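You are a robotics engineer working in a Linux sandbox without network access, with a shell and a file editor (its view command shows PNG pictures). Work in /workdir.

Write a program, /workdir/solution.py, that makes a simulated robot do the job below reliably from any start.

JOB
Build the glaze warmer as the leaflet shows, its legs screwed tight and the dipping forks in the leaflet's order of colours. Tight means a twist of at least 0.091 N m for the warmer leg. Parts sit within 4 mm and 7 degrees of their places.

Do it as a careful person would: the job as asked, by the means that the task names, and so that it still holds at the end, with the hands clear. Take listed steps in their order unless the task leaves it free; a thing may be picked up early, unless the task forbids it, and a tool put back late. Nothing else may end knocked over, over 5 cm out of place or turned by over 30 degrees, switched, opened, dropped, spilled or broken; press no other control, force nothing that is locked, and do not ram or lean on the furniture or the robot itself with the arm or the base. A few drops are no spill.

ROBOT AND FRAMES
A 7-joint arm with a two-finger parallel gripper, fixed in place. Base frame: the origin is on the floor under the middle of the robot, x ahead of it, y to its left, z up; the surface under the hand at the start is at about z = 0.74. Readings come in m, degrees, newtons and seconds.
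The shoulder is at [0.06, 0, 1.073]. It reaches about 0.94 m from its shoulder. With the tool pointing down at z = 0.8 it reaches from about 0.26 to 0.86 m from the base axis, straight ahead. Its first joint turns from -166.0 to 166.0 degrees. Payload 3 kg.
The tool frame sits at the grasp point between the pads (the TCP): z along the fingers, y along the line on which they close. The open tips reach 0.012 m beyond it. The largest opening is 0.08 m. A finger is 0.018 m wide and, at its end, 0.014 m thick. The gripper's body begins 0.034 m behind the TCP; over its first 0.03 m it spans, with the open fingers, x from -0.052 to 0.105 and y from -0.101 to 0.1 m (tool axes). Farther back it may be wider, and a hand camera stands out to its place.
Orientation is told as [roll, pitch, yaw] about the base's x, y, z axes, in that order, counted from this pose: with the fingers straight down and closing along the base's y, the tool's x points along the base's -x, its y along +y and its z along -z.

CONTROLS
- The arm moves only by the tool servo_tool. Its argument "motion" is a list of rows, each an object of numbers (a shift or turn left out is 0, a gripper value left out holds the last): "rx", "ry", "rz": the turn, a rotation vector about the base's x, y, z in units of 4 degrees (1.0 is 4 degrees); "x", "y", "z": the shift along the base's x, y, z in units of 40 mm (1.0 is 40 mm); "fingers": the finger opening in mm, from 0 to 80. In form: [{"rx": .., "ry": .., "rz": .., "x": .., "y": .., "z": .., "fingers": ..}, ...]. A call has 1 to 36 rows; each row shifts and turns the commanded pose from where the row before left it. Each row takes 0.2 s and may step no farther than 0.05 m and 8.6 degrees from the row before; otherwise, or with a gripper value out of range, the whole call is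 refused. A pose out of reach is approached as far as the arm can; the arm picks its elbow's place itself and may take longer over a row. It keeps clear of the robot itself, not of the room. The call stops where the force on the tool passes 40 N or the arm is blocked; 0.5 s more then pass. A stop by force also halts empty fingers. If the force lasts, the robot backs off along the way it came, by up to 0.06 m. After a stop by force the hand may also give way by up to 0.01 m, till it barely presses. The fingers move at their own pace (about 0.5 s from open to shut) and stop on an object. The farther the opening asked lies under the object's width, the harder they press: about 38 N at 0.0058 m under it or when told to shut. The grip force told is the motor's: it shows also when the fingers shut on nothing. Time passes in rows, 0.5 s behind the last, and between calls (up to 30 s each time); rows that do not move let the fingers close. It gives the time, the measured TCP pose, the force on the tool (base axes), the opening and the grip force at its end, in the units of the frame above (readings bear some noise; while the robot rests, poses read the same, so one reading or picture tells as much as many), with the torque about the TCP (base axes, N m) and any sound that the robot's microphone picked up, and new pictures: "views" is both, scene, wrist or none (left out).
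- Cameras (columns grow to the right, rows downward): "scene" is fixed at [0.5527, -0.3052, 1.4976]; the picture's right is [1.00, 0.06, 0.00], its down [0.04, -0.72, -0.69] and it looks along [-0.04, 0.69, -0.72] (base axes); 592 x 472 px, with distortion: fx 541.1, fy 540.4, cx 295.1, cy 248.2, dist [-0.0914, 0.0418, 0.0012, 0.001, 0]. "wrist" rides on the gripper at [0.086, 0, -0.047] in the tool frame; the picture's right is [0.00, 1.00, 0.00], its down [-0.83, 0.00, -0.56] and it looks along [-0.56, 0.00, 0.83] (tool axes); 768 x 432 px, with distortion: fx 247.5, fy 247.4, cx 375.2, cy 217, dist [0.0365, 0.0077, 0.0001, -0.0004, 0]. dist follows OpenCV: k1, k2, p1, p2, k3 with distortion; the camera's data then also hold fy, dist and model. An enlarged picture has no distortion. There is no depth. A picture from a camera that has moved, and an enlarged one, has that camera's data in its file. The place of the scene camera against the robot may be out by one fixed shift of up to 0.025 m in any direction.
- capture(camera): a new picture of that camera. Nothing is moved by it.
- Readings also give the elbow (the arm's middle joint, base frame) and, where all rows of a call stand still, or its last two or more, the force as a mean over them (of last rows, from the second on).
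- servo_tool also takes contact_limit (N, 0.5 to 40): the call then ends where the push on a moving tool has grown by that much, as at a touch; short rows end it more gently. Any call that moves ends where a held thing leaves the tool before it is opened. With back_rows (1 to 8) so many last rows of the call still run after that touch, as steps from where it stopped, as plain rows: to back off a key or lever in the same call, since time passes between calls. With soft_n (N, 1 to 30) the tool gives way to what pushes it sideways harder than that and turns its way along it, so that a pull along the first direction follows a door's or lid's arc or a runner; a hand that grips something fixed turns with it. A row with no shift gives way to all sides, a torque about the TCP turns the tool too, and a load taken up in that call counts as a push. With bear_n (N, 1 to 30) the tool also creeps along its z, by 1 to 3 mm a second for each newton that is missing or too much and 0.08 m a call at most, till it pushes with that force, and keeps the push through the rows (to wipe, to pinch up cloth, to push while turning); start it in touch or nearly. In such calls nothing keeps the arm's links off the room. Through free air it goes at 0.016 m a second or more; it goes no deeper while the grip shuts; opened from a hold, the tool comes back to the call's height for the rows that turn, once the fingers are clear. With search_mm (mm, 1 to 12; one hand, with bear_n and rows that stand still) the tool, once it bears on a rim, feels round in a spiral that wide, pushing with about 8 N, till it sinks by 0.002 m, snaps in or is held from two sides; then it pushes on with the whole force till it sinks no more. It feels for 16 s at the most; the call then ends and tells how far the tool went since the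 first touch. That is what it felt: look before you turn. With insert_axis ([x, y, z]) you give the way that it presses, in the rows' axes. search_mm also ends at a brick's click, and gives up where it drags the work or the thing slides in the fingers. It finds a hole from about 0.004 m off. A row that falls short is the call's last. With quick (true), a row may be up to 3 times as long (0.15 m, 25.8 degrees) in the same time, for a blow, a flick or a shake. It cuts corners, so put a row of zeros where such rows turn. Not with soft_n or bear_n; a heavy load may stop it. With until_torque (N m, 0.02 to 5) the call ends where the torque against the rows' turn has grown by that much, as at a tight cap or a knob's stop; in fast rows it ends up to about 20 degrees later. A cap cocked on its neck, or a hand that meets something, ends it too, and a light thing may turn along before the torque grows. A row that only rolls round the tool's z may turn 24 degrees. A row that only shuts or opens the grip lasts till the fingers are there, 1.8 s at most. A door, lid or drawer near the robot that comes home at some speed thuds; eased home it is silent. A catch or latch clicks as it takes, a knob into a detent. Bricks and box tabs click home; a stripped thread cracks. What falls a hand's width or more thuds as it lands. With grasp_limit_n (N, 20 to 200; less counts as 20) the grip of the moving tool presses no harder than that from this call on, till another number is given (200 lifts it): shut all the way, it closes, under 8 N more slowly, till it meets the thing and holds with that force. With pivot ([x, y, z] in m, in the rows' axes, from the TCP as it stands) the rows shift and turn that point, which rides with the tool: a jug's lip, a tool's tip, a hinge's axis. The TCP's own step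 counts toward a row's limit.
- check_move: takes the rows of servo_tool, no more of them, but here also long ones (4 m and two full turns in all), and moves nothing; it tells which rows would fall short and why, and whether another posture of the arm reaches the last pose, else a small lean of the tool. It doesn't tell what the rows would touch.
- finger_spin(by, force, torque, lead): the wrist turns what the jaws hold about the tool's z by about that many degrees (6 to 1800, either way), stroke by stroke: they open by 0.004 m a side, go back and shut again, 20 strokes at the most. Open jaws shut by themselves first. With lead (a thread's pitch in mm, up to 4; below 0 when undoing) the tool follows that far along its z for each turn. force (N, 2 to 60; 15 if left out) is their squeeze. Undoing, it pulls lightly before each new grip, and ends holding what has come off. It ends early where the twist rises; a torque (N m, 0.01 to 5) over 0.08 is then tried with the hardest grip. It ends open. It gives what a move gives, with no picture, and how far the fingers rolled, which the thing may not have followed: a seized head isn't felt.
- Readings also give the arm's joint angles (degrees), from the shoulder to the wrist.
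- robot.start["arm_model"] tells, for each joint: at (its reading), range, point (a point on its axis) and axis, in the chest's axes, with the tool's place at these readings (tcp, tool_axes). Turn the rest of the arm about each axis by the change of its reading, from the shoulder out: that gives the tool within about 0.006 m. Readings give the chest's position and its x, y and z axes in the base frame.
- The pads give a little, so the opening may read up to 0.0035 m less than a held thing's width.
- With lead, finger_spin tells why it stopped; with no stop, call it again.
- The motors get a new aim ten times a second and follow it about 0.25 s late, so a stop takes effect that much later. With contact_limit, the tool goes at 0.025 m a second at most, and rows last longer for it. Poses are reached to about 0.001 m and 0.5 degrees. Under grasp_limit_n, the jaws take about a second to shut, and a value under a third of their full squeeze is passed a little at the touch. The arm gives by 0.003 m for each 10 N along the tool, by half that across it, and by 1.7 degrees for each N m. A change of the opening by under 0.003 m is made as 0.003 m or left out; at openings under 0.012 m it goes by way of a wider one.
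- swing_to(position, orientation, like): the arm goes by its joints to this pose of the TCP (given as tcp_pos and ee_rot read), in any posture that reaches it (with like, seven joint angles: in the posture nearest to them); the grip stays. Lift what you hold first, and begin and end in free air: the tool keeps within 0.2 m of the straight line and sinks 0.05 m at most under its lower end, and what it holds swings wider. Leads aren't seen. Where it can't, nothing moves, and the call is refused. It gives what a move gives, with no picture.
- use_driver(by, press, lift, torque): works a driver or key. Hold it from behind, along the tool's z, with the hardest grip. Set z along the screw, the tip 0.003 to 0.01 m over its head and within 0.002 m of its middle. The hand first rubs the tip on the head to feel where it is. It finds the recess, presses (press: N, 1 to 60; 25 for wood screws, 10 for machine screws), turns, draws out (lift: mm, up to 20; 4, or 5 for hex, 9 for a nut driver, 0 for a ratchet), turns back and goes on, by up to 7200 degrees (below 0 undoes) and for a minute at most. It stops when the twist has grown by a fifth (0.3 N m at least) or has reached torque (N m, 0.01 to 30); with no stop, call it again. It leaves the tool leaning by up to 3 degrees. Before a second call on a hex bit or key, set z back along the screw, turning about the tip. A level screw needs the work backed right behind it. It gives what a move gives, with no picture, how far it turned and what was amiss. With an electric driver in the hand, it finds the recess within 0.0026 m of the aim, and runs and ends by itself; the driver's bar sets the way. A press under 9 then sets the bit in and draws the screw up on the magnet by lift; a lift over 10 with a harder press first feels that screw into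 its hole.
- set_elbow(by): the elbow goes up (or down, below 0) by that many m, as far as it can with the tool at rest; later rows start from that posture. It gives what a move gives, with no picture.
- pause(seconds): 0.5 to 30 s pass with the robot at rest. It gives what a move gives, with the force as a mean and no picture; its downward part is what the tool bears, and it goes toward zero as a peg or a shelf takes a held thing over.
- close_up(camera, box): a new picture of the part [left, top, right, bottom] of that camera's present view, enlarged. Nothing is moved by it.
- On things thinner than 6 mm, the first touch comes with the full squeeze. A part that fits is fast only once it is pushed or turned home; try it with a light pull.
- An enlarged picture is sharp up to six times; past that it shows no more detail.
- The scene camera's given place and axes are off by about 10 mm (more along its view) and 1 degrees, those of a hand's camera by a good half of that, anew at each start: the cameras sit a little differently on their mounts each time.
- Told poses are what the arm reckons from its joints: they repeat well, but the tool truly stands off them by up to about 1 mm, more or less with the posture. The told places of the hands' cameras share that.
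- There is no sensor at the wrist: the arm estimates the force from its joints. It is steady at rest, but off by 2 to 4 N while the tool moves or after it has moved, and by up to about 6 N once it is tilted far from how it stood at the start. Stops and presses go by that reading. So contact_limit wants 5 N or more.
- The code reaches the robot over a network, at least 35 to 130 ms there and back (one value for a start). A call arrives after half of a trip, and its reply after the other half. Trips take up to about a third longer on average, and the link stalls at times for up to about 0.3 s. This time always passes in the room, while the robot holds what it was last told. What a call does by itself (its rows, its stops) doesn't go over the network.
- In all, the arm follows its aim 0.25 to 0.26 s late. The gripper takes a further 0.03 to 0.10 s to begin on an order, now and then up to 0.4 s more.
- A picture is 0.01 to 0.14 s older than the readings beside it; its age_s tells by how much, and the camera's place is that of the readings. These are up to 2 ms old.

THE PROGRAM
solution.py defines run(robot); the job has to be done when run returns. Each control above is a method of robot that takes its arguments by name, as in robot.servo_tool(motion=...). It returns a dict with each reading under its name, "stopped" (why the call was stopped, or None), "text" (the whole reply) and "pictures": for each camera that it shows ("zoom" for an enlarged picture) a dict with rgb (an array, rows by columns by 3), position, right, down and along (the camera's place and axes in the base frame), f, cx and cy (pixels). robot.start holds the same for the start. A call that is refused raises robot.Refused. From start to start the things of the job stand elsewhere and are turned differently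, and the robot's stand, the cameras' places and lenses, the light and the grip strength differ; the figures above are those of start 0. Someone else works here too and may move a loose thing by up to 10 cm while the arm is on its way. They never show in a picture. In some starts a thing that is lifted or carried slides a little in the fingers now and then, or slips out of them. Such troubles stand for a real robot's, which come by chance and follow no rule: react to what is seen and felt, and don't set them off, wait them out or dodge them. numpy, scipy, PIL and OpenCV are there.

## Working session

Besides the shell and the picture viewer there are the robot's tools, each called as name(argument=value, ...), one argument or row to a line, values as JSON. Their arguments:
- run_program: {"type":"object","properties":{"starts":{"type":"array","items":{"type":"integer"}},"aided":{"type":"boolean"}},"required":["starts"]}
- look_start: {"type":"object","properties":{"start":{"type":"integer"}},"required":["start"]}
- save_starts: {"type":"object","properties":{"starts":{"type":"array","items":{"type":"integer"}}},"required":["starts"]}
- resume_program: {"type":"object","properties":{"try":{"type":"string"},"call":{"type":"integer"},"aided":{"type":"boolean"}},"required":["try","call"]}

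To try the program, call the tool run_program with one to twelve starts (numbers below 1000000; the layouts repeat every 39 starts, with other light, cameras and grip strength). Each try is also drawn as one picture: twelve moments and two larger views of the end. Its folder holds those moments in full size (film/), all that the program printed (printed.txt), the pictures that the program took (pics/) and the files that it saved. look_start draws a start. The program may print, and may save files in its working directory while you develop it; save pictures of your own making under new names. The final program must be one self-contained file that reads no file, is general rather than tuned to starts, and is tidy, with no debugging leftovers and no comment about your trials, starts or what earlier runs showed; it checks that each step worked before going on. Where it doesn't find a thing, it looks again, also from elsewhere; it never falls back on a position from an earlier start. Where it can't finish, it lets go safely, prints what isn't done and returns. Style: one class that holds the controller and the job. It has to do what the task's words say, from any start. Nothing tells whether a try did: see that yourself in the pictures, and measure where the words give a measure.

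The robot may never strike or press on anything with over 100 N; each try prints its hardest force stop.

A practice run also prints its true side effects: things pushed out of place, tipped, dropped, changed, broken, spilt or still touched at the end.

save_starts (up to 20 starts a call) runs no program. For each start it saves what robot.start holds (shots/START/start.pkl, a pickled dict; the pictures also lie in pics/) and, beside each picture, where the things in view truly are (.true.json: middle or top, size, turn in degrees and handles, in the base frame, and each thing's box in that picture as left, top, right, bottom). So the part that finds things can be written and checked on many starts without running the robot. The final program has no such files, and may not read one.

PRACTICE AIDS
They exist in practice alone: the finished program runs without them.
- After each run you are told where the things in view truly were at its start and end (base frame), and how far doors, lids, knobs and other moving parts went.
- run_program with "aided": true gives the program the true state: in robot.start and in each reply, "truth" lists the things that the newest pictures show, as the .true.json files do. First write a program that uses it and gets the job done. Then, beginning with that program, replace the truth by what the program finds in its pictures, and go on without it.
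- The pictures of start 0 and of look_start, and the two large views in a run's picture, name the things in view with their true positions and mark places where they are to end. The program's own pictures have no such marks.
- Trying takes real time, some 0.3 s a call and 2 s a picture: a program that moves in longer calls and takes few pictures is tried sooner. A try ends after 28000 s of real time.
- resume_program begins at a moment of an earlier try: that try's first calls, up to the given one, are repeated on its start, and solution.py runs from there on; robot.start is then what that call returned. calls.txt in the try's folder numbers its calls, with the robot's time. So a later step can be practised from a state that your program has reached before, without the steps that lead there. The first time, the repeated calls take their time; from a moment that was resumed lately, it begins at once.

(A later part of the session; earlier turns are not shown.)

```bash
cd /workdir; cat dev/p1_head.py
```

```text
"""Builds the glaze warmer as its leaflet shows, guided by the hand camera."""
from itertools import combinations, cycle, product
from types import SimpleNamespace

import cv2
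import numpy as np
from scipy.optimize import least_squares
from scipy.spatial.transform import Rotation

MM = 0.001
UP = np.array([0.0, 0.0, 1.0])
FINGERS_DOWN = np.diag([-1.0, 1.0, -1.0])
SHOULDER = np.array([0.06, 0.0, 1.073])
UPPER_ARM, FOREARM, FOREARM_KINK, ARM_LENGTH = 0.3266, 0.3928, 12.1, 0.714
WRIST_BACK, WRIST_ASIDE = 0.207, 0.088
WRIST_MIDDLE, WRIST_SPAN = 45, 142
CAMERA_PLACE = np.array([0.086, 0.0, -0.047])
CAMERA_VIEW = np.array([-0.56, 0.0, 0.8285])
PAD_MIDDLE, PAD_HALF = 0.003, 0.009
WORKTOP = 0.74
BOARD, SLAB = 0.010, 0.016

# The hand without its fingers, as boxes in the tool frame (x0, x1, y0, y1, z0, z1 in mm).
HAND = MM * np.array([(-25, 25, -103, 103, -52, -34), (-31, 31, -103, 103, -110, -52),
                      (-54, -28, -25, 25, -90, -44), (66, 108, -17, 17, -88, -46),
                      (28, 80, -8, 8, -106, -72), (-55, 55, -55, 55, -300, -110)])
WRIST = MM * np.array([(-50, 50, -125, 125, -55, 55)])

# Colours as ranges of log(red / green) and log(blue / green), the base's slate being neutral.
COLOURS = {"grey": (-0.08, 0.16, -0.22, 0.06), "brass": (0.03, 0.80, -4.0, -0.70),
           "copper": (0.46, 1.6, -2.0, -0.42), "red": (0.50, 3.0, -0.45, 0.06),
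           "pink": (0.25, 0.95, 0.08, 0.45), "blue": (-3.0, -0.22, 0.25, 3.0),
           "green": (-3.0, -0.30, -2.0, -0.10), "yellow": (0.0, 0.34, -4.0, -0.85)}
FORK_COLOURS = ("blue", "green", "yellow", "pink")
PARTS = {**{colour + " fork": 1 for colour in FORK_COLOURS},
         "leg": 4, "pot": 1, "cup": 2, "screen": 1, "lid": 1, "holder": 1, "tealight": 1, "plate": 1}

LEG_HOLES = [(x, y) for x in (-43, 43) for y in (-43, 43)]
CUP_HOLES = [(145, -34), (145, 34)]
FORK_HOLES = [(78, y) for y in (-42, -14, 14, 42)]
RECESS, HOLDER_FLOOR, PLATE_TOP = 7, 10, 65
THREAD_PITCH, THREAD_TURNS = 1.0, 3
TIGHT = 0.091
ALL_ROUND = range(0, 360, 10)

# The leaflet's sheet, and where the pot stands in its plan (mm from the foot edge's middle).
SHEET_WIDTH, SHEET_HEIGHT, SHEET_LEAN = 430, 315, np.radians(32)
PLAN_POT = (80, 44)


def shape(tubes=(), boxes=(), bores=(), rings=(), lines=(), rods=(), **traits):
    """A kind of thing, from measures in mm.

    Its body is tubes (r0, r1, z0, z1) and boxes less bores (x, y, r). Its visible edges are
    rings (x, y, z, r), lines (start, end) and the flanks of rods (start, end, r, core), whose
    section is a core box of those half sizes, rounded by r.
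    """
    traits = {"holds": [(0, yaw) for yaw in ALL_ROUND], "walls": (), "handles": (), "drop": 0, "spare": 3,
              "round": True, "slim": False, "tail": None, **traits}
    kind = SimpleNamespace(tubes=MM * np.reshape(tubes, (-1, 4)), boxes=MM * np.reshape(boxes, (-1, 6)),
                           bores=MM * np.reshape(bores, (-1, 3)), **traits)
    points, tangents, radii, cores, cloud = ([np.zeros((0, 3))] for _ in range(5))
    for x, y, z, r in rings:
        spokes = circle(int(np.clip(2.5 * r, 16, 64)))
        points.append([x, y, z] + r * spokes)
        tangents.append(np.cross(UP, spokes))
        radii.append(0 * spokes)
        cores.append(0 * spokes)
    flanks = [(a, b, side * r, core) for a, b, r, core in rods for side in (-1, 1)]
    for a, b, r, core in [(a, b, 0, 0) for a, b in lines] + flanks:
        along = np.subtract(b, a, dtype=float)
        count = int(np.clip(np.linalg.norm(along) / 3, 4, 30))
        points.append(a + np.outer((np.arange(count) + 0.5) / count, along))
        tangents.append(np.tile(unit(along), (count, 1)))
        radii.append(np.full((count, 3), r))
        cores.append(np.full((count, 3), core))
    for r0, r1, z0, z1 in tubes:
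        for r, z in [(r1, z) for z in steps(z0, z1, 8)] + [(r, z1) for r in steps(r0, r1, 8)]:
            cloud.append(r * circle(max(6, int(1.3 * r))) + z * UP)
    for x0, x1, y0, y1, _, z1 in boxes:
        cloud.append(np.array(list(product(steps(x0, x1, 7), steps(y0, y1, 7), [z1]))))
    kind.points, kind.radii, kind.cores, kind.cloud = (MM * np.vstack(a) for a in (points, radii, cores, cloud))
    kind.tangents = np.vstack(tangents)
    for x, y, r in kind.bores:
        kind.cloud = kind.cloud[np.hypot(*(kind.cloud[:, :2] - [x, y]).T) > r]
    kind.bounds = np.vstack([kind.boxes] + [(-r, r, -r, r, z0, z1) for _, r, z0, z1 in kind.tubes])
    kind.top = kind.bounds[:, 5].max()
    return kind


def unit(v):
    return v / (np.linalg.norm(v, axis=-1, keepdims=True) + 1e-12)


def steps(a, b, most):
    return np.linspace(a, b, int(np.ceil(abs(b - a) / most)) + 1)


def circle(count):
    angle = np.arange(count) * 2 * np.pi / count
    return np.column_stack([np.cos(angle), np.sin(angle), 0 * angle])


def border(x0, x1, y0, y1):
    corners = [(x0, y0, 0), (x1, y0, 0), (x1, y1, 0), (x0, y1, 0)]
    return [(corners[i - 1], corners[i]) for i in range(4)]


def upright(z0, z1, r):
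    return (0, 0, z0), (0, 0, z1), r, 0


def fork(colour):
    return shape(tubes=[(0, 6.9, 54, 107.4), (0, 4.5, 44, 54), (0, 2, 0, 44)],
                 rings=[(0, 0, 107.3, 5.05), (0, 0, 54, 6.87)], rods=[upright(56, 101, 6.83), upright(22, 42, 1.5)],
                 patches=[(colour, z, 0, 4) for z in (68, 86, 104)], rims=[(105, 7)], stands=7, body=(55, 107), shaft=(64, 96),
                 width=13.8, tips=80, slack=17, entry=55, slim=True)


# For the parts: patches (colour, z, r0, r1) and rims (z, r) show them from afar, a tail (colour,
# points) shows which way they face, and they stand that high over the board. width lies between
# the pads, whose tips reach down to tips; a part may slide by slack and still be held well; slim
# ones lie in the pads' grooves. A part first meets what takes it entry over its seat, and is let
# go drop over it.
KINDS = {
    "base": shape(boxes=[(-75, 185, -70, 70, -16, 0)], lines=border(-75, 185, -70, 70),
                  rings=[(0, 0, 0, 22.9)] + [(x, y, 0, 3.3) for x, y in LEG_HOLES]
                  + [(x, y, 0, 24.2) for x, y in CUP_HOLES], round=False),
    "leg": shape(tubes=[(0, 8, 6, 66), (0, 3, 0, 77)], rings=[(0, 0, 66, 8), (0, 0, 6, 8), (0, 0, 0, 2.4)],
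                 rods=[upright(1, 5.5, 3), upright(8, 27, 8), upright(46, 65, 8), upright(68, 74, 3)],
                 patches=[("brass", z, 0, 6) for z in (22, 44, 66)], rims=[(66, 8)], stands=10, body=(1, 76), shaft=(14, 54),
                 width=16, tips=40, slack=17, entry=3, drop=THREAD_TURNS * THREAD_PITCH, slim=True),
    "holder": shape(tubes=[(19.7, 22.5, 0, 18), (0, 22.5, 0, HOLDER_FLOOR)],
                    rings=[(0, 0, 18, 22.5), (0, 0, 18, 19.7), (0, 0, 1, 22.5)], rods=[upright(2, 17, 22.5)],
                    patches=[("brass", 18, 0, 21)], rims=[(18, 22.5)], stands=0,
                    width=45, tips=RECESS + 1.5, slack=6, entry=RECESS),
    "tealight": shape(tubes=[(0, 18.9, 0, 16)], rings=[(0, 0, 16, 18.9), (0, 0, 0.5, 18.9)],
                      rods=[upright(1, 15, 18.9)], patches=[("white", 16, 0, 16)], rims=[(16, 18.9)],
                      stands=0, width=38, tips=7.5, slack=6, entry=16 - HOLDER_FLOOR, drop=2, spare=8),
    "screen": shape(tubes=[(24.1, 27, 0, 32)], rings=[(0, 0, 32, 27), (0, 0, 32, 24.1), (0, 0, 0, 27)],
                    rods=[upright(1, 31, 27)], patches=[("copper", 32, 24.3, 26.7)],
                    rims=[(32, 27), (32, 24.1)], stands=0, width=54, tips=15, slack=11,
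                    entry=16 + HOLDER_FLOOR - RECESS, walls=ALL_ROUND),
    "plate": shape(boxes=[(-56, 94, -56, 56, -5, 0)], bores=[(0, 0, 30.9)], lines=border(-56, 94, -56, 56),
                   rings=[(0, 0, 0, 30.9)] + [(x, y, 0, 3.85) for x, y in LEG_HOLES]
                   + [(x, y, 0, 5.2) for x, y in FORK_HOLES],
                   patches=[("grey", 0, 34, 50), ("warm", 0, 0, 24)], rims=[(0, 30.9)], stands=19,
                   tail=("grey", [(x, y, 0) for x in (58, 66, 89) for y in (-50, -28, 0, 28, 50)]),
                   width=26, tips=-11.5, slack=7, entry=11, round=False,
                   holds=[(y, yaw) for y in (-42.8, 42.8) for yaw in (0, 180)]),
    "cup": shape(tubes=[(24, 27, 10, 34), (0, 23.5, 0, 10)], rings=[(0, 0, 34, 27), (0, 0, 34, 24), (0, 0, 0.3, 23.4)],
                 rods=[upright(16, 33, 27)], patches=[("white", 34, 24.3, 26.7), ("grey", 34, 0, 21)],
                 rims=[(34, 27), (34, 24)], stands=0, width=54, tips=21, slack=8, entry=RECESS, walls=ALL_ROUND),
    "pot": shape(tubes=[(34, 36.9, 14, 50), (0, 36.9, 14, 17), (0, 30, 0, 14)], boxes=[(-88, -38, -5, 5, 33, 43)],
                 rings=[(0, 0, 49.7, 36.9), (0, 0, 50, 34), (0, 0, 14, 36.9)],
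                 rods=[upright(16, 48, 36.9), ((-83, 0, 38), (-43, 0, 38), 2.5, (0, 3.9, 3.4))],
                 patches=[("red", 50, 34.3, 36.7), ("grey", 50, 0, 31)], rims=[(50, 36.9), (50, 34)],
                 tail=("red", [(-x, 0, 41) for x in range(46, 85, 3)]), stands=0,
                 width=75, tips=28, slack=14, entry=14, round=False, walls=range(-135, 136, 15),
                 handles=[((-x, 0, 39), 12.8) for x in (58, 74)],
                 holds=[(0, side + yaw) for side in (0, 180) for yaw in range(-56, 57, 8)]),
    "lid": shape(tubes=[(0, 37, 6, 9), (0, 20, 9, 12), (0, 7.5, 9, 31), (0, 33, 0, 6)],
                 rings=[(0, 0, 8.7, 37.1), (0, 0, 31, 6)], rods=[upright(15, 29, 7.5)],
                 patches=[("red", 9, 0, 34)], rims=[(9, 37)], stands=0,
                 width=15, tips=15, slack=10, entry=6),
    **{colour + " fork": fork(colour) for colour in FORK_COLOURS},
    "board": shape(boxes=[(0, 0, 0, 0, 0, 0)]),
    "leg rack": shape(boxes=[(-92, 92, -20, 20, 0, 16)]),
    "fork rack": shape(boxes=[(-92, 92, -21, 21, 0, 61)]),
    "plate rest": shape(boxes=[(-45, 80, -5, 5, 0, 14), (-45, -33, -45, 45, 0, 14), (58, 80, -45, 45, 0, 14)]),
    "leaflet": shape(boxes=[(-SHEET_WIDTH / 2, SHEET_WIDTH / 2, 0, SHEET_HEIGHT, -3, 0)]),
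}


def wrap(degrees):
    return (degrees + 180) % 360 - 180


def frame(position, axes=np.eye(3)):
    pose = np.eye(4)
    pose[:3, :3], pose[:3, 3] = axes, position
    return pose


def turn(yaw, pitch=0.0, roll=0.0):
    (cy, cp, cr), (sy, sp, sr) = (wave(np.radians([yaw, pitch, roll])) for wave in (np.cos, np.sin))
    return np.array([[cy * cp, cy * sp * sr - sy * cr, cy * sp * cr + sy * sr],
                     [sy * cp, sy * sp * sr + cy * cr, sy * sp * cr - cy * sr], [-sp, cp * sr, cp * cr]])


def tool_axes(yaw, pitch=0.0, roll=0.0):
    return turn(yaw, pitch, roll) @ FINGERS_DOWN


def twist(values):
    return frame(values[:3], Rotation.from_rotvec(values[3:]).as_matrix())


def carry(pose, points):
    return points @ pose[:3, :3].T + pose[:3, 3]


def local(pose, points):
    return (points - pose[:3, 3]) @ pose[:3, :3]


def shifted(pose, offset):
    return frame(pose[:3, 3] + offset, pose[:3, :3])


def yaw_of(pose):
    return np.degrees(np.arctan2(pose[1, 0], pose[0, 0]))


def lean_of(pose):
    return np.degrees(np.arccos(np.clip(pose[2, 2], -1, 1)))


def heading(degrees):
    return turn(degrees)[:, 0]


def bearing(position):
    return np.degrees(np.arctan2(position[1] - SHOULDER[1], position[0] - SHOULDER[0]))


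def apart(a, b):
    return np.linalg.norm((a - b)[..., :2], axis=-1)


def levelled(pose, level):
    return at_level(frame(pose[:3, 3], turn(yaw_of(pose))), level)


def laid(place, axis):
    """The pose of a rod with this axis, its y level and its x upward."""
    return frame(place, turn(np.degrees(np.arctan2(-axis[1], -axis[0])), -np.degrees(np.arccos(axis[2]))))


def fallen(kind, pose):
    """Whether this is a rod that lies or leans."""
    return kind.slim and lean_of(pose) > 5


def misfit(kind, a, b):
    """How far the thing's edges lie apart at most in the two poses."""
    return np.linalg.norm(carry(a, kind.points) - carry(b, kind.points), axis=1).max()


def at_level(pose, level):
    return shifted(pose, (level - pose[2, 3]) * UP)


def way_out(tool):
    """The steepest direction in which the fingers can leave what is between them, scaled to a rise of 1."""
    way = UP - tool[2, 1] * tool[:3, 1]
    return way / max(way[2], 0.1)


def angles_of(tool):
    """The tool's yaw, pitch and roll, the yaw counted the way that the wrist can turn."""
    axes, middle = tool[:3, :3] @ FINGERS_DOWN, bearing(tool[:3, 3]) + WRIST_MIDDLE
    pitch, roll = np.degrees([-np.arcsin(axes[2, 0]), np.arctan2(axes[2, 1], axes[2, 2])])
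    return np.array([middle + wrap(yaw_of(axes) - middle), pitch, roll])


def wrist_of(tool):
    """Where the forearm ends for this pose."""
    back = tool[:3, 3] - WRIST_BACK * tool[:3, 2]
    return back - WRIST_ASIDE * unit(tool[:3, :2] @ ((back - SHOULDER) @ tool[:3, :2]))


def stretch(tool):
    return np.linalg.norm(wrist_of(tool) - SHOULDER)


def slant_of(tool):
    return 180 - lean_of(tool)


def strain(tool):
    """How much the tool's slant speaks against this pose."""
    slant = slant_of(tool)
    return slant * (0.3 + slant / 200) if slant < 57 else np.inf


def wrist_joints(tool):
    """The wrist's three angles for this pose, with the elbow up: the forearm's roll, the bend, the hand's roll."""
    wrist, fingers = wrist_of(tool), tool[:3, 2]
    for _ in range(2):
        span = np.linalg.norm(wrist - SHOULDER)
        inner = np.arccos(np.clip((span ** 2 + FOREARM ** 2 - UPPER_ARM ** 2) / (2 * span * FOREARM), -1, 1))
        forearm = turn(bearing(wrist), np.degrees(inner - np.arcsin((wrist - SHOULDER)[2] / span)) + FOREARM_KINK)
        hinge = unit(np.cross(forearm[:, 0], fingers))
        wrist = tool[:3, 3] - WRIST_BACK * fingers + WRIST_ASIDE * np.cross(hinge, fingers)
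    (along, side, up), (x, y, _) = fingers @ forearm, hinge @ tool[:3, :3]
    return np.degrees([np.arctan2(side, -up), np.arccos(along), np.arctan2(x, y)])


def reachable(tool):
    aside = angles_of(tool)[0] - bearing(tool[:3, 3]) - WRIST_MIDDLE
    return stretch(tool) < ARM_LENGTH and abs(aside) < WRIST_SPAN and strain(tool) < np.inf


def supple(tool):
    """Whether the wrist is far enough from its ends and from being straight to move truly at this pose."""
    if slant_of(tool) < 20:
        return True
    roll, bend, spin = wrist_joints(tool)
    aside = angles_of(tool)[0] - bearing(tool[:3, 3])
    return abs(roll) < 105 and bend > 22 and abs(wrap(spin + aside) - aside + WRIST_MIDDLE) < WRIST_SPAN


def drawn_in(tool):
    """The pose, brought toward the robot by as much as it lies beyond the arm's reach."""
    return shifted(tool, min(0.0, ARM_LENGTH - stretch(tool)) * heading(bearing(tool[:3, 3])))


def at_ease(tool):
    """The pose, brought so near and so upright that the tool can turn there at will."""
    place = tool[:3, 3] - max(0.0, apart(tool[:3, 3], SHOULDER) - 0.68) * heading(bearing(tool[:3, 3]))
    return frame(place, tool_axes(angles_of(tool)[0]) if slant_of(tool) > 20 else tool[:3, :3])


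def path(start, end, stride=0.03, eased=True):
    """The poses after start on the straight way to end."""
    a, b, way = angles_of(start), angles_of(end), end[:3, 3] - start[:3, 3]
    count = int(np.ceil(max(1.0, np.linalg.norm(way) / stride, np.linalg.norm(b - a) / 5)))
    shares = np.arange(1, count + 1) / count
    return [frame(start[:3, 3] + share * way, tool_axes(*(a + share * (b - a))))
            for share in (shares ** 2 * (3 - 2 * shares) if eased else shares)]


def row_between(a, b):
    spin = Rotation.from_matrix(b[:3, :3] @ a[:3, :3].T).as_rotvec(degrees=True)
    return dict(zip(("x", "y", "z", "rx", "ry", "rz"), np.r_[(b[:3, 3] - a[:3, 3]) / 0.04, spin / 4].tolist()))


def hold(reach, width, odd, shut=None, raised=0.0):
    """A way to hold a thing: the tool's pose in its frame before and after the fingers shut.

    odd tells how much speaks against it. The fingers go down by raised more, as far as there is room.
    """
    return SimpleNamespace(reach=reach, shut=reach if shut is None else shut, width=width, odd=odd, raised=raised)


def pads_at(point, axes):
    return frame(point, axes) @ frame(-PAD_MIDDLE * UP)


def grasps(kind, pitch=0, shallow=False):
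    """The holds across the thing with this lean of the tool."""
    lean, odd = np.radians(abs(pitch)), 12 * (abs(pitch) > 15) + 18 * shallow
    height = (kind.tips + 0.7 * kind.slack * shallow) * MM + PAD_HALF * (np.cos(lean) + np.sin(lean))
    return [hold(pads_at([0, y * MM, height], tool_axes(yaw, pitch)), kind.width * MM, odd) for y, yaw in kind.holds]


def pinches(kind, roll):
    """The holds on a vessel's handle or wall with this lean of the tool; a wall tips to meet the pads."""
    found = []
    for angle, side in product(kind.walls, (-1, 1)):
        inner, outer, _, top = kind.tubes[0]
        point, yaw = (inner + outer) / 2 * heading(angle) + (top - PAD_HALF) * UP, angle + 90 * side
        reach, shut = pads_at(point, tool_axes(yaw, 0, side * roll)), pads_at(point, tool_axes(yaw))
        found.append(hold(reach, outer - inner, 15, shut))
    for (point, width), yaw, side in product(kind.handles, (0, 180), (-1, 1)):
        found.append(hold(pads_at(MM * np.array(point), tool_axes(yaw, side * roll)), width * MM, 25))
    return found


def slants(kind, pitch, skew=0):
    """The holds across a fallen rod with this angle between it and the tool; shutting swings it by skew."""
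    angle, axes = np.radians(abs(pitch)), tool_axes(0 if pitch > 0 else 180, pitch)
    raised = (PAD_HALF + MM) * (abs(np.cos(angle)) + np.sin(angle)) + (2.5 - kind.width / 2) * MM
    points = [[raised, 0, z * MM] for z in steps(*kind.shaft, 13)]
    return [hold(pads_at(point, turn(0, 0, skew) @ axes), kind.width * MM, abs(skew) / 2, pads_at(point, axes), raised)
            for point in points]


def seating_holds(kind, lying):
    """The holds in which a part can be seated, in families of equal lean."""
    if lying:
        return [slants(kind, side * pitch) for pitch in (45, 40, 50, 35, 55, 25, 15) for side in (-1, 1)]
    if kind.slim:
        return [grasps(kind)]
    return [grasps(kind, pitch, shallow) for shallow in (False, True) for pitch in sorted(range(-30, 31, 5), key=abs)]


def moving_holds(kind, pose):
    """The holds in which a part at this pose can be taken to another place on the board."""
    if fallen(kind, pose):
        return [held for pitch in range(45, 136, 15) for side in (-1, 1) for skew in range(-45, 46, 15)
                for held in slants(kind, side * pitch, skew)]
    families = seating_holds(kind, False) + [pinches(kind, roll) for roll in range(0, 31, 5)]
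    if lean_of(pose) > 20:
        families += [grasps(kind, side * pitch) for pitch in range(35, 56, 5) for side in (-1, 1)]
    return [held for held in sum(families, []) if gap_to(HAND, local(held.reach, kind.cloud)) > 0]


def resting(kind, place, yaw):
    """The pose of a part at rest with its middle over that place of the board; rods lie."""
    if kind.slim:
        return laid(place, heading(yaw)) @ frame(MM * np.array([kind.width / 2, 0, -np.mean(kind.body)]))
    return frame(place, turn(yaw))


def all_turns(pose):
    return [pose @ frame([0, 0, 0], turn(yaw)) for yaw in ALL_ROUND]


def top_of(thing):
    return carry(thing.pose, thing.kind.cloud)[:, 2].max()


def jaws(held, spare):
    """The opening that leaves spare (mm) on each side of the hold."""
    skew = np.arccos(min(1.0, held.reach[:3, 1] @ held.shut[:3, 1]))
    return np.clip((held.width + 2 * spare * MM + 2 * PAD_HALF * np.sin(skew)) / np.cos(skew), 0.014, 0.08)


def box_distance(boxes, points):
    """Each point's distance from the nearest of the boxes; below 0 inside."""
    gap = np.maximum(boxes[:, 0::2] - points[..., None, :], points[..., None, :] - boxes[:, 1::2])
    return (np.linalg.norm(np.maximum(gap, 0), axis=-1) + np.minimum(gap.max(-1), 0)).min(-1)


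def corners(boxes):
    return boxes[:, list(product((0, 1), (2, 3), (4, 5)))].reshape(-1, 3)


def gap_to(boxes, points):
    """The least distance between the boxes and the points, 0.03 m at most."""
    near = np.all((points > boxes[:, 0::2].min(0) - 0.03) & (points < boxes[:, 1::2].max(0) + 0.03), axis=1)
    return box_distance(boxes, points[near]).min(initial=0.03)


def finger_boxes(opening):
    gap = opening / 2 / MM
    one = [(-10, 10, gap, gap + 14.5, -6, 12), (-11, 11, gap + 9, gap + 21, -16, -6),
           (-12, 12, gap + 14, gap + 27, -34, -16)]
    return MM * np.array(one + [(x0, x1, -y1, -y0, z0, z1) for x0, x1, y0, y1, z0, z1 in one])


def inside(kind, points, skin):
    """Which points, in the thing's frame, lie deeper in its body than skin."""
    radius, height = np.hypot(points[..., 0], points[..., 1]), points[..., 2]
    hit = np.zeros(height.shape, bool)
    for r0, r1, z0, z1 in kind.tubes:
        hit |= (radius > r0 + skin * (r0 > 0)) & (radius < r1 - skin) & (height > z0 + skin) & (height < z1 - skin)
    for box in kind.boxes:
        hit |= np.all((points > box[0::2] + skin) & (points < box[1::2] - skin), axis=-1)
    for x, y, r in kind.bores:
        hit &= np.hypot(points[..., 0] - x, points[..., 1] - y) > r + skin
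    return hit


def outline(kind, pose, eye):
    """Points and tangents of the thing's edges as seen from eye, in the base frame."""
    sight = local(pose, eye) - kind.points
    sight -= kind.tangents * np.sum(sight * kind.tangents, axis=1, keepdims=True)
    sine = np.minimum(np.abs(kind.radii) / (np.linalg.norm(sight, axis=1, keepdims=True) + 1e-9), 1)
    flank = kind.radii * np.sqrt(1 - sine ** 2) * np.cross(kind.tangents, unit(sight))
    points = kind.points + flank + np.abs(kind.radii) * sine * unit(sight) + kind.cores * np.sign(flank)
    return carry(pose, points), kind.tangents @ pose[:3, :3].T


def project(view, points):
    q = local(view.pose, points)
    depth = np.maximum(q[..., 2], 1e-3)
    x, y = np.clip(q[..., 0] / depth, -3, 3), np.clip(q[..., 1] / depth, -3, 3)
    k1, k2, p1, p2, _ = view.dist
    r = x * x + y * y
    gain = 1 + k1 * r + k2 * r * r
    bent = [x * gain + 2 * p1 * x * y + p2 * (r + 2 * x * x), y * gain + p1 * (r + 2 * y * y) + 2 * p2 * x * y]
    return np.stack(bent, -1) * view.focal + view.centre


def on_level(view, pixels, level):
    """Where the sight lines through these pixels meet the height level."""
    lens = np.array([[view.focal[0], 0, view.centre[0]], [0, view.focal[1], view.centre[1]], [0, 0, 1]])
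    flat = cv2.undistortPoints(np.array(pixels, float).reshape(-1, 1, 2), lens, view.dist).reshape(-1, 2)
    rays = np.column_stack([flat, np.ones(len(flat))]) @ view.pose[:3, :3].T
    return view.pose[:3, 3] + rays * ((level - view.pose[2, 3]) / np.minimum(rays[:, 2], -1e-3))[:, None]


def in_picture(view, pixels, margin=2):
    return np.all((pixels > margin) & (pixels < np.array(view.rgb.shape[1::-1]) - 1 - margin), axis=-1)


def sample(image, pixels, method=cv2.INTER_LINEAR):
    pixels = np.clip(pixels, -9, 9999).astype(np.float32)
    return cv2.remap(image, pixels[..., 0], pixels[..., 1], method, borderMode=cv2.BORDER_REPLICATE)


def edge_field(image, floor):
    """Each pixel's edge direction as a doubled angle, of length 1 for an edge well over floor."""
    gx, gy = (cv2.Sobel(image, cv2.CV_32F, *order, scale=1 / 8) for order in ((1, 0), (0, 1)))
    xx, yy, xy = (gx * gx).sum(-1), (gy * gy).sum(-1), (gx * gy).sum(-1)
    return np.dstack([xx - yy, 2 * xy]) / (xx + yy + floor ** 2)[..., None]


def normals(view, points, tangents):
    pixels = project(view, points)
    along = unit(project(view, points + 1e-4 * tangents) - pixels)
    return pixels, np.stack([along[..., 1], -along[..., 0]], -1)


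def nearest_edges(view, points, tangents, window):
    """For each model point: the edge pixel within window (m) across it, its normal, and if there is one."""
    pixels, across = normals(view, points, tangents)
    span = max(2.0, window * view.focal[0] / np.median(local(view.pose, points)[:, 2]))
    offsets = np.arange(-np.ceil(span) - 1.5, np.ceil(span) + 1.6, 0.5)
    profile = sample(view.tone, pixels[:, None] + across[:, None] * offsets[:, None], cv2.INTER_CUBIC)
    slope = np.linalg.norm(profile[:, 2:] - profile[:, :-2], axis=2)
    before, at, after, offsets = slope[:, :-2], slope[:, 1:-1], slope[:, 2:], offsets[2:-2]
    merit = np.where((at >= before) & (at >= after), at * np.exp(-(offsets / span) ** 2), 0)
    best = np.arange(len(points)), merit.argmax(1)
    bend = np.minimum(before[best] - 2 * at[best] + after[best], -1e-6)
    offset = offsets[best[1]] + 0.25 * np.clip((before[best] - after[best]) / bend, -1, 1)
    found = (merit[best] > 0) & (at[best] > view.faint) & in_picture(view, pixels, span)
    return pixels + across * offset[:, None], across, found


def disc_kernel(r0, r1, cell):
    size = int(r1 / cell) + 2
    radius = cell * np.hypot(*np.mgrid[-size:size + 1, -size:size + 1])
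    kernel = np.clip((r1 - radius) / cell + 0.5, 0, 1) * np.clip((radius - r0) / cell + 0.5 + (r0 == 0), 0, 1)
    return (kernel / kernel.sum()).astype(np.float32)


def peaks(score, count, spacing):
    """The (row, column) of the highest separate peaks."""
    score, found = score.copy(), []
    for _ in range(count):
        row, column = np.unravel_index(score.argmax(), score.shape)
        found.append((row, column))
        cv2.circle(score, (int(column), int(row)), int(spacing), -1e3, -1)
    return found


def floor_grid(low, high, cell):
    x, y = np.meshgrid(np.arange(low[0], high[0], cell), np.arange(low[1], high[1], cell))
    return np.dstack([x, y, 0 * x])


def grid_under(views, level, cell):
    """A grid of the floor that holds what the views show at the height level."""
    middles = [on_level(view, [np.array(view.rgb.shape[1::-1]) / 2], level)[0] for view in views]
    area = np.array(middles + [view.pose[:3, 3] for view in views])
    return floor_grid(area.min(0) - 0.27, area.max(0) + 0.27, cell)


def blobs(mask, least):
    """Centre and area of each patch of the mask, the largest first."""
    _, _, stats, centres = cv2.connectedComponentsWithStats(mask.astype(np.uint8))
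    found = [(centre, area) for centre, area in zip(centres[1:], stats[1:, cv2.CC_STAT_AREA]) if area >= least]
    return sorted(found, key=lambda blob: -blob[1])


def spindles(mask):
    """The two end pixels of the mask's largest patches, each both ways round."""
    _, labels, stats, _ = cv2.connectedComponentsWithStats(mask.astype(np.uint8))
    found = []
    for label in 1 + np.argsort(-stats[1:, cv2.CC_STAT_AREA])[:3]:
        pixels = np.argwhere(labels == label)[:, ::-1]
        if len(pixels) > 80:
            middle, axis = pixels.mean(0), np.linalg.eigh(np.cov(pixels.T))[1][:, 1]
            ends = middle + np.outer(np.percentile((pixels - middle) @ axis, [0, 100]), axis)
            found += [ends, ends[::-1]]
    return found


def triangulate(views, spindles, length, level):
    """The ends of a rod of this length that the views show at these pixels, and the misfit (m)."""
    def misses(values):
        ends = values.reshape(2, 3)
        found = [[np.linalg.norm(ends[1] - ends[0]) - length]]
        for view, pixels in zip(views, spindles):
            x, y = unit(pixels[1] - pixels[0])
            miss = (project(view, ends) - pixels) * local(view.pose, ends)[:, 2:] / view.focal
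            found += [miss @ [-y, x], miss @ [x, y] / 4]
        return np.concatenate(found)

    fit = least_squares(misses, on_level(views[0], spindles[0], level).ravel(), max_nfev=15)
    return fit.x.reshape(2, 3), np.linalg.norm(fit.fun)
```

```bash
cd /workdir; cat dev/p2_see.py
```

```text
class GlazeWarmer:
    """The robot's controller and the job."""

    def __init__(self, robot):
        self.robot = robot
        self.mount = np.eye(4)
        self.slate = np.full(3, 110.0)
        self.things = []
        self.held, self.hold, self.grip = None, None, None
        self.base = self.thing("base", frame([0, 0, WORKTOP + BOARD + SLAB]))
        self.ground = self.thing("board", np.eye(4))
        self.fork_order, self.floor, self.lost_at = None, None, None
        self.note(robot.start)
        self.wide = self.view(robot.start["pictures"]["wrist"])

    @staticmethod
    def thing(name, pose):
        return SimpleNamespace(name=name, kind=KINDS[name], pose=pose, home=pose, seat=None, tight=False)

    @property
    def board(self):
        return self.base.pose[2, 3] - SLAB

    def named(self, name):
        return [thing for thing in self.things if thing.name == name]

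    # ---- Pictures ----

    def view(self, picture, on_hand=True):
        left, _, right = np.linalg.svd(np.column_stack([picture[axis] for axis in ("right", "down", "along")]))
        told = frame(picture["position"], left @ right)
        rough = 16 * np.sqrt(picture["rgb"].astype(np.float32))
        tone = cv2.GaussianBlur(rough, (0, 0), 1.0)
        grain = np.median(np.linalg.norm(tone[:, 1:] - tone[:, :-1], axis=2))
        return SimpleNamespace(rgb=picture["rgb"], tone=tone, faint=max(2.5, 3 * grain), told=told,
                               pose=told @ self.mount if on_hand else told, field=None,
                               focal=np.array([picture["f"], picture.get("fy", picture["f"])]),
                               centre=np.array([picture["cx"], picture["cy"]]),
                               dist=np.array(picture.get("dist", np.zeros(5)), float),
                               tool=self.tool, opening=self.opening)

    def capture(self):
        return self.view(self.robot.capture(camera="wrist")["pictures"]["wrist"])

    def enlarge(self, low, high):
        """A close-up of the hand camera that holds the pixels from low to high."""
        size = np.array(self.wide.rgb.shape[1::-1], float)
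        low, high = np.clip(low, 0, size), np.clip(high, 0, size)
        half = size / 2 * np.clip(np.max((high - low) / size), 1 / 5.5, 0.9)
        middle = np.clip((low + high) / 2, half, size - half)
        box = [int(round(v)) for v in (*(middle - half), *(middle + half))]
        return self.view(self.robot.close_up(camera="wrist", box=box)["pictures"]["zoom"])

    def close_up(self, points, margin=0.012):
        """A close-up of these points and of the margin round them."""
        self.wide.pose = self.tool @ np.linalg.inv(self.wide.tool) @ self.wide.told @ self.mount
        pixels = project(self.wide, points)
        pad = margin * self.wide.focal[0] / np.median(local(self.wide.pose, points)[:, 2])
        return self.enlarge(pixels.min(0) - pad, pixels.max(0) + pad)

    def coloured(self, rgb, colour):
        """Which pixels have this colour."""
        balanced = rgb * (self.slate[1] / self.slate) + 8
        red, blue = np.log(balanced[..., 0] / balanced[..., 1]), np.log(balanced[..., 2] / balanced[..., 1])
        if colour == "warm":
            return red - blue > 0.25
        r0, r1, b0, b1 = COLOURS["grey" if colour == "white" else colour]
        lit = balanced.max(-1) > (1.35 if colour == "white" else 0.3) * self.slate[1]
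        return lit & (red > r0) & (red < r1) & (blue > b0) & (blue < b1)

    # ---- Fitting a thing's edges to pictures ----

    def visible(self, view, thing, pose):
        """Which of the thing's edge points the view shows, the fingers and other things considered."""
        def in_the_way(other):
            ends = local(other.pose, corners(np.column_stack([rays.min((0, 1)), rays.max((0, 1))]).reshape(1, 6)))
            return np.any(np.all((other.kind.bounds[:, 0::2] < ends.max(0)) & (other.kind.bounds[:, 1::2] > ends.min(0)), 1))

        eye = view.pose[:3, 3]
        points, _ = outline(thing.kind, pose, eye)
        seen = in_picture(view, project(view, points), 4) & (local(view.pose, points)[:, 2] > 0.02)
        if not seen.any():
            return seen
        sight, length = unit(eye - points[seen])[:, None], np.linalg.norm(eye - points[seen], axis=1)[:, None]
        rays = points[seen, None] + sight * np.minimum(length, np.arange(MM, 0.22, 1.5 * MM))[..., None]
        hidden = inside(thing.kind, local(pose, rays), 0.4 * MM).any(1)
        for other in self.things:
            if other is not thing and other.name != "plate rest" and in_the_way(other):
                own = local(other.pose, rays)
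                hidden |= inside(other.kind, own, 1.5 * MM).any(1)
                hidden |= inside(other.kind, own if len(other.kind.tubes) else own[:, 6:], -MM).any(1)
        near_hand = points[seen, None] + sight * (length - np.arange(0.06, 0.125, 2 * MM)).clip(0)[..., None]
        hidden |= box_distance(finger_boxes(view.opening), local(view.tool, near_hand)).min(1) < 0.7 * MM
        seen[seen] = ~hidden
        return seen

    def edge_scores(self, views, thing, middle, poses, blur):
        """For poses round middle, how well the outline lies on the views' edges, blurred by blur (m)."""
        poses = np.array(poses)
        total = np.zeros(len(poses))
        for view in views:
            seen = self.visible(view, thing, middle) | (not thing.kind.round and thing is not self.held)
            if seen.sum() < 8:
                continue
            if view.field is None:
                view.field = edge_field(view.tone, 1.5 * view.faint)
            field = cv2.GaussianBlur(view.field, (0, 0), max(
                0.5, blur * view.focal[0] / max(0.05, local(view.pose, middle[:3, 3])[2])))
            points, tangents = outline(thing.kind, middle, view.pose[:3, 3])
            points, tangents = local(middle, points[seen][::2]), tangents[seen][::2] @ middle[:3, :3]
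            axes = poses[:, :3, :3].transpose(0, 2, 1)
            pixels, across = normals(view, points @ axes + poses[:, None, :3, 3], tangents @ axes)
            edge = sample(field, pixels) * in_picture(view, pixels)[..., None]
            x, y = across[..., 0], across[..., 1]
            total += np.sum(edge[..., 0] * (x * x - y * y) + edge[..., 1] * 2 * x * y, axis=1)
        return total

    def best_of(self, views, thing, middle, poses, blur):
        return poses[self.edge_scores(views, thing, middle, poses, blur).argmax()]

    def refine(self, views, thing, pose, spread, pivot=None, windows=(1.5, 1.0, 0.7, 0.5)):
        """Draws the pose onto the views' edges, and tells which share of its outline lies on one.

        spread gives the likely shifts (mm) and turns (degrees) in the frame pivot.
        """
        pivot = frame(pose[:3, 3]) if pivot is None else pivot
        spread = np.r_[MM * np.array(spread[:3]), np.radians(spread[3:])]
        sights = [(view, self.visible(view, thing, pose)) for view in views]
        sights = [(view, seen) for view, seen in sights if seen.sum() >= 8]
        if not sights:
            return pose, 0.0
        start, change = np.linalg.inv(pivot) @ pose, np.zeros(6)
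        for window in (*windows, windows[-1]):
            pose = pivot @ twist(change) @ start
            slopes, misses, hits = [], [], []
            for view, seen in sights:
                points, tangents = (a[seen] for a in outline(thing.kind, pose, view.pose[:3, 3]))
                edges, across, found = nearest_edges(view, points, tangents, window * MM)
                pixels, arm = project(view, points), points - pivot[:3, 3]
                blur = np.maximum(0.6, 0.2 * MM * view.focal[0] / local(view.pose, points)[:, 2])
                motions = [*pivot[:3, :3].T, *(np.cross(axis, arm) for axis in pivot[:3, :3].T)]
                slope = np.column_stack([np.sum((project(view, points + 1e-5 * motion) - pixels) * across, 1)
                                         for motion in motions]) / 1e-5
                miss = np.sum((edges - pixels) * across, 1) / blur
                slopes.append((slope / blur[:, None] * spread)[found])
                misses.append(miss[found])
                hits.append(found & (np.abs(miss) < 2))
            slope, miss, step = np.vstack(slopes), np.concatenate(misses), np.zeros(6)
            for _ in range(5):
                weight = min(1.0, 40 / max(len(miss), 1)) / (1 + ((miss - slope @ step) / (2 * window)) ** 2)
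                step = np.linalg.solve(slope.T @ (weight[:, None] * slope) + np.eye(6),
                                       slope.T @ (weight * miss) - change / np.maximum(spread, 1e-12))
            change = change + step * spread
        return pivot @ twist(change) @ start, np.concatenate(hits).mean()

    def facing(self, views, thing, pose):
        """Turns the pose about its upright till the thing's tail lies where the views show it."""
        colour, marks = thing.kind.tail
        poses = np.array([pose @ frame([0, 0, 0], turn(angle)) for angle in range(0, 360, 2)])
        points, votes = np.array([carry(pose, MM * np.array(marks)) for pose in poses]), 0
        for view in views:
            pixels = project(view, points)
            votes = votes + (self.coloured(sample(view.rgb, pixels), colour) & in_picture(view, pixels)).sum(1)
        return self.best_of(views, thing, pose, poses[votes >= 0.7 * votes.max()], MM)

    def settle(self, views, thing, pose, within, depths=(0,)):
        """Fits a standing thing within that distance (m) of the pose, nearer or farther by depths (mm)."""
        sight = pose[:3, 3] - views[0].pose[:3, 3]
        cell = max(within / 7, 0.6 * MM)
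        span = steps(-within, within, cell)
        pose = self.best_of(views, thing, pose, [shifted(pose, [x, y, 0] + sight / sight[2] * z * MM)
                                                 for z in depths for x in span for y in span], 0.6 * cell)
        if thing.kind.tail:
            pose = self.facing(views, thing, pose)
        if not thing.kind.round:
            pose = self.best_of(views, thing, pose, [pose @ frame([0, 0, 0], turn(a)) for a in steps(-6, 6, 0.5)], cell)
        return self.refine(views, thing, pose, (3, 3, 0.5 if thing.kind.slim else 1.5, 0, 0, 0 if thing.kind.round else 3))

    # ---- Finding things ----

    def spot_base(self, view, low, high, cell):
        """The base's pose from the pattern of its three dark recesses, or None."""
        grid = floor_grid(low, high, cell) + self.base.pose[2, 3] * UP
        pixels = project(view, grid)
        flat = np.log(sample(view.rgb, pixels).astype(np.float32) + 10)
        light, tint = flat.mean(-1), np.abs(flat[..., 0] - flat[..., 2])
        pit, rim = disc_kernel(0, 0.019, cell), disc_kernel(0.027, 0.034, cell)
        around = cv2.filter2D(light, -1, rim)
        uneven = np.sqrt(np.maximum(cv2.filter2D(light ** 2, -1, rim) - around ** 2, 0))
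        dark = around - cv2.filter2D(light, -1, pit) - uneven - cv2.filter2D(tint, -1, rim)
        dark *= in_picture(view, pixels)
        spots = [(grid[at], dark[at]) for at in peaks(dark, 12, 0.03 / cell) if dark[at] > 0.05]
        best, most = None, 0.0
        for (a, dark_a), (b, dark_b), (c, dark_c) in product(spots, repeat=3):
            towards = (b + c) / 2 - a
            pose = frame(a, turn(np.degrees(np.arctan2(towards[1], towards[0]))))
            miss = np.abs(local(pose, np.array([b, c]))[:, :2] - MM * np.array(CUP_HOLES)).max()
            if miss < 0.014 and min(dark_a, dark_b, dark_c) > most:
                best, most = shifted(pose, (towards - 0.145 * unit(towards)) * 2 / 3), min(dark_a, dark_b, dark_c)
        return best

    def calibrate(self, views):
        """Fits the camera's true place on its mount and the base's pose to views from several sides."""
        def arrange(values):
            self.mount = twist(values[:6])
            self.base.pose = shifted(start, values[6:9]) @ frame([0, 0, 0], turn(np.degrees(values[9])))
            for view in views:
                view.pose = view.told @ self.mount

        def misses(values):
            arrange(values)
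            points = carry(self.base.pose, self.base.kind.points)
            return np.concatenate([np.sum((project(view, points[index]) - edges) * across, 1)
                                   for view, index, edges, across in marks] + [30 * values[:6]])

        start, values = self.base.pose, np.zeros(10)
        fitted = [self.settle([view], self.base, self.settle([view], self.base, start, 0.025)[0], 0.004,
                              steps(-18, 18, 3))[0] for view in views]
        marks = []
        for view, pose in zip(views, fitted):
            pose, share = self.refine([view], self.base, pose, (5, 5, 8, 1.5, 1.5, 2), windows=(3, 2, 1.2, 0.7))
            if share > 0.6:
                index = np.flatnonzero(self.visible(view, self.base, pose))
                points, tangents = (a[index] for a in outline(self.base.kind, pose, view.pose[:3, 3]))
                edges, across, found = nearest_edges(view, points, tangents, 0.7 * MM)
                marks.append((view, index[found], edges[found], across[found]))
        if len(marks) < max(4, len(views) - 1):
            return False
        for scale in (10.0, 0.7):
            fit = least_squares(misses, values, loss="soft_l1", f_scale=scale, x_scale=MM)
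            values = fit.x
        arrange(values)
        slate = carry(self.base.pose, MM * ([80, 0, 0] + 22 * circle(40)))
        self.slate = np.mean([np.median(sample(view.rgb, project(view, slate)[None])[0], 0)
                              for view, *_ in marks], axis=0)
        return np.median(np.abs(fit.fun)) < 1.0

    def unclaimed(self, view, colour, height=0):
        """The pixels of this colour that no known part of at least this height covers."""
        mask = self.coloured(view.rgb, colour).astype(np.uint8)
        for thing in self.things:
            glaring = thing.name == "plate" and colour == "white" and not thing.seat
            if glaring or (len(thing.kind.tubes) and thing.kind.top >= height):
                pixels = project(view, carry(thing.pose, thing.kind.cloud))
                if in_picture(view, pixels).any():
                    cv2.fillConvexPoly(mask, cv2.convexHull(pixels.astype(np.int32)), 0)
        return mask

    def likelihood(self, views, kind, grid, cell):
        """For each place on the grid, how well the views show this kind standing there."""
        total, weights = np.zeros(grid.shape[:2], np.float32), 1e-3
        for view in views:
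            ground, colour, edge = grid + (self.board + kind.stands * MM) * UP, 1.0, 0.0
            for name, z, r0, r1 in kind.patches:
                mask = self.unclaimed(view, name, kind.top).astype(np.float32)
                flat = sample(mask, project(view, ground + z * MM * UP))
                colour = colour * cv2.filter2D(flat, -1, disc_kernel(r0 * MM, r1 * MM, cell)).clip(0)
            for z, r in kind.rims:
                pixels = project(view, ground + z * MM * UP)
                field = edge_field(sample(view.tone, pixels), 3 * view.faint)
                ring = disc_kernel(r * MM - cell / 2, r * MM + cell / 2, cell)
                y, x = np.mgrid[:len(ring), :len(ring)] - len(ring) // 2
                for channel, wave in enumerate((np.cos, np.sin)):
                    kernel = (ring * wave(2 * np.arctan2(y, x))).astype(np.float32)
                    edge = edge + cv2.filter2D(field[..., channel], -1, kernel) / len(kind.rims)
            whole = cv2.filter2D(in_picture(view, pixels).astype(np.float32), -1, ring) > 0.9
            weight = whole * (0.3 / np.linalg.norm(ground - view.pose[:3, 3], axis=-1)) ** 4
            total += weight * colour ** (1 / len(kind.patches)) * edge.clip(0)
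            weights = weights + weight
        return (total / weights).astype(np.float32)

    def detect(self, views, name, count):
        """Up to count poses at which the views show such a thing standing, known things apart."""
        probe, cell = self.thing(name, np.eye(4)), 1.5 * MM
        others = [thing.pose[:3, 3] for thing in self.things if len(thing.kind.tubes)]
        grid = grid_under(views, self.board, cell)
        score, found = self.likelihood(views, probe.kind, grid, cell), []
        for leaflet in self.named("leaflet"):
            along, _, before = np.moveaxis(local(leaflet.pose, grid + self.board * UP), -1, 0)
            score[(before < 0) & (np.abs(along) < SHEET_WIDTH * MM / 2)] = 0
        for at in peaks(score, count + 4, 0.02 / cell):
            if score[at] < max(0.12, 0.3 * score.max()) or any(apart(grid[at], o) < 0.015 for o in others):
                continue
            pose = frame(grid[at] + (self.board + probe.kind.stands * MM) * UP)
            near = sorted((view for view in views if in_picture(view, project(view, pose[:3, 3]), 15)),
                          key=lambda view: apart(view.pose[:3, 3], pose[:3, 3]))[:2]
            if not near:
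                continue
            if probe.kind.tail:
                pose = self.facing(near, probe, pose)
            fits = [self.settle([view], probe, pose, 0.003) for view in near]
            share = np.mean([share for _, share in fits])
            if share > 0.4:
                found.append((score[at] * share, fits[0][0]))
        return [pose for _, pose in sorted(found, key=lambda entry: -entry[0])[:count]]

    def settle_rod(self, views, thing, pose, within):
        """Fits a rod that lies or leans within that distance (m) of the pose; one view leaves its height as it is."""
        middle = frame(np.mean(thing.kind.body) * MM * UP, turn(0, 0 if len(views) > 1 else lean_of(pose) - 90))
        shifts, turns, none = steps(-within, within, MM), steps(-9, 9, 1.5), [0]
        sideways, upward, lengthwise = ((none, shifts, none, turns, none), (shifts, none, none, none, turns),
                                        (none, none, 2 * shifts, none, none))
        for ranges in [sideways, lengthwise] + [upward, sideways, lengthwise] * (len(views) > 1):
            pose = self.best_of(views, thing, pose, [
                pose @ middle @ frame([x, y, z], turn(0, pitch, roll)) @ np.linalg.inv(middle)
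                for x, y, z, roll, pitch in product(*ranges)], 0.8 * MM)
        doubt = 3 if len(views) > 1 else 0.7
        pose, share = self.refine(views, thing, pose, (doubt, 3, 3, 3, doubt, doubt), pose @ middle)
        sunk = max(0.0, self.board - carry(pose, thing.kind.cloud)[:, 2].min())
        return laid(pose[:3, 3] + sunk * UP, pose[:3, 2]), share

    def detect_rod(self, views, name):
        """The pose, if any, in which the views show a leg or fork that may have fallen, as a list."""
        probe, found = self.thing(name, np.eye(4)), []
        foot, head = MM * np.array(probe.kind.body)
        colour = probe.kind.patches[0][0]
        masks = [cv2.medianBlur(self.coloured(view.rgb, colour).astype(np.uint8), 5) for view in views]
        sights = [(view, spindles(cv2.medianBlur(self.unclaimed(view, colour), 5))) for view in views]
        guesses = [triangulate((a, b), pair, head - foot, self.board + 0.02)
                   for (a, in_a), (b, in_b) in combinations(sights, 2) for pair in product(in_a, in_b)]
        guesses = [guess for guess in guesses if guess[1] < 0.005 and guess[0][:, 2].min() > self.board - 0.02]
        marks = np.outer([foot + MM, foot + 3 * MM, head - MM, head - 3 * MM, foot - 4 * MM, head + 4 * MM], UP)
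        for ends, _ in sorted(guesses, key=lambda guess: guess[1])[:8]:
            axis = unit(ends[1] - ends[0])
            pose, share = self.settle_rod(views, probe, laid(ends[0] - foot * axis, axis), 0.004)
            filled = np.mean([sample(mask, project(view, carry(pose, marks))[None])[0] @ [1, 1, 1, 1, -2, -2]
                              for view, mask in zip(views, masks)]) / 4
            if share > 0.65 and pose[2, 2] > -0.7:
                found.append((share + filled / 2, pose if fallen(probe.kind, pose) else frame(pose[:3, 3])))
        return [pose for _, pose in sorted(found, key=lambda entry: -entry[0])[:1]]

    def heaps(self, views, kind):
        """The places in space at which two views or more most show a heap of this kind's colour and size."""
        colour, radius, cell = kind.patches[0][0], kind.bounds[:, 1].max(), 0.003
        grid, levels = grid_under(views, self.board, cell), self.board + steps(0, 0.135, 0.007)
        total, count = np.zeros((2, len(levels), *grid.shape[:2]), np.float32)
        for view in views:
            mask = self.coloured(view.rgb, colour) * np.float32(0.4)
            free = cv2.morphologyEx(self.unclaimed(view, colour), cv2.MORPH_CLOSE, np.ones((7, 7)))
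            for contour in cv2.findContours(free, cv2.RETR_EXTERNAL, cv2.CHAIN_APPROX_SIMPLE)[0]:
                cv2.fillConvexPoly(mask, cv2.convexHull(contour), 1)
            for index, level in enumerate(levels):
                pixels = project(view, grid + level * UP)
                flat, seen = sample(mask, pixels), in_picture(view, pixels, 10)
                core, rim = (cv2.filter2D(flat, -1, disc_kernel(a * radius, b * radius, cell)) for a, b in ((0, 1), (1.2, 1.6)))
                total[index] += seen * np.log((core - rim).clip(0.02))
                count[index] += seen
        score = np.exp(total / count.clip(1)) * (count > 1)
        return [grid[at] + levels[score[:, at[0], at[1]].argmax()] * UP for at in peaks(score.max(0), 3, radius / cell)]

    def tumbles(self, views, thing):
        """The likeliest rough poses of a part that may have landed askew or on other things."""
        def best(place, axis, cell):
            pose = laid(place - axis * thing.kind.top / 2, axis)
            shifts = cell * np.array(list(product(range(-4, 5), repeat=3)))
            scores = self.edge_scores(views, thing, pose, [shifted(pose, shift) for shift in shifts], cell / 2)
            return -scores.max(), place + shifts[scores.argmax()], axis

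        axes = [turn(yaw, lean)[:, 2] for lean in range(0, 91, 15)
                for yaw in steps(0, 360, 15 / max(np.sin(np.radians(lean)), 0.01))[1:]]
        guesses = [(0, place, axis) for place in self.heaps(views, thing.kind) for axis in axes]
        for cell, count in ((thing.kind.bounds[:, 1].max() / 6.5, 30), (2 * MM, 8)):
            guesses = sorted((best(place, axis, cell) for _, place, axis in guesses), key=lambda guess: guess[0])[:count]
        poses = [laid(place - axis * thing.kind.top / 2, axis) for _, place, axis in guesses]
        return [self.facing(views, thing, pose) for pose in poses] if thing.kind.tail else poses

    def detect_stray(self, views, name):
        """The pose, if any, in which the views show a part that was moved or fell, as a list."""
        probe, found = self.thing(name, np.eye(4)), []
        half = probe.kind.top / 2 * UP
        for pose in self.detect(views, name, 1):
            pose, share = self.refine(views, probe, pose, (3, 3, 1, 0, 0, 0 if probe.kind.round else 3))
            found.append((share + 0.1, pose))
        for pose in [] if found and found[0][0] > 0.9 else self.tumbles(views, probe):
            pose, share = self.refine(views, probe, pose, (3, 3, 3, 8, 8, 8), frame(carry(pose, half)),
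                                      windows=(3, 2, 1.5, 1, 0.7, 0.5))
            if all(np.linalg.norm(carry(pose - other.pose, half)) > 0.015 for other in self.named(name)):
                found.append((share, pose if lean_of(pose) > 3 else levelled(pose, pose[2, 3])))
        self.found = found
        return [pose for share, pose in sorted(found, key=lambda entry: -entry[0])[:1] if share > 0.72]

    def read_plan(self, view):
        """Reads the forks' order and the leaflet's pose from a close-up of the plan from above."""
        red = cv2.morphologyEx(self.coloured(view.rgb, "red").astype(np.uint8), cv2.MORPH_CLOSE, np.ones((7, 7)))
        depth = cv2.distanceTransform(red, cv2.DIST_L2, 5)
        depth[~in_picture(view, np.dstack(np.indices(depth.shape)[::-1]), min(depth.shape) / 4)] = 0
        radius = depth.max()
        if radius < 10:
            return None
        core = cv2.morphologyEx(red, cv2.MORPH_OPEN, (disc_kernel(0, 0.5 * radius, 1) > 0).astype(np.uint8))
        deepest = np.array(np.unravel_index(depth.argmax(), depth.shape)[::-1])
        pot = min(blobs(core, 1), key=lambda blob: np.linalg.norm(blob[0] - deepest))[0]
        dots = [[centre for centre, area in blobs(self.coloured(view.rgb, colour), 0.02 * radius ** 2)
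                 if area < 0.4 * radius ** 2 and 1.5 < np.linalg.norm(centre - pot) / radius < 4][:6]
                for colour in FORK_COLOURS]
        plan = np.array([(0, 0, 1)] + [(x, y, 1) for x, y in FORK_HOLES], float)
        for chosen in product(*dots):
            middle = np.mean(chosen, axis=0)
            leftward = np.array([middle[1] - pot[1], pot[0] - middle[0]])
            order = np.argsort(np.array(chosen) @ leftward)
            marks = np.vstack([pot, np.array(chosen)[order]])
            mapping = np.linalg.lstsq(plan, marks, rcond=None)[0]
            scales = np.linalg.svd(mapping[:2], compute_uv=False) * 37.5 / radius
            if np.abs(plan @ mapping - marks).max() < 0.08 * radius and 0.7 < scales[1] <= scales[0] < 1.8:
                level = self.board - BOARD + PLAN_POT[1] * MM * np.cos(SHEET_LEAN)
                a, b = on_level(view, [pot, middle], level)
                axes = turn(np.degrees(np.arctan2(b[1] - a[1], b[0] - a[0])), 0, 90 - np.degrees(SHEET_LEAN))
                return [FORK_COLOURS[i] for i in order], frame(a - axes[:, :2] @ PLAN_POT * MM, axes)
        return None
```

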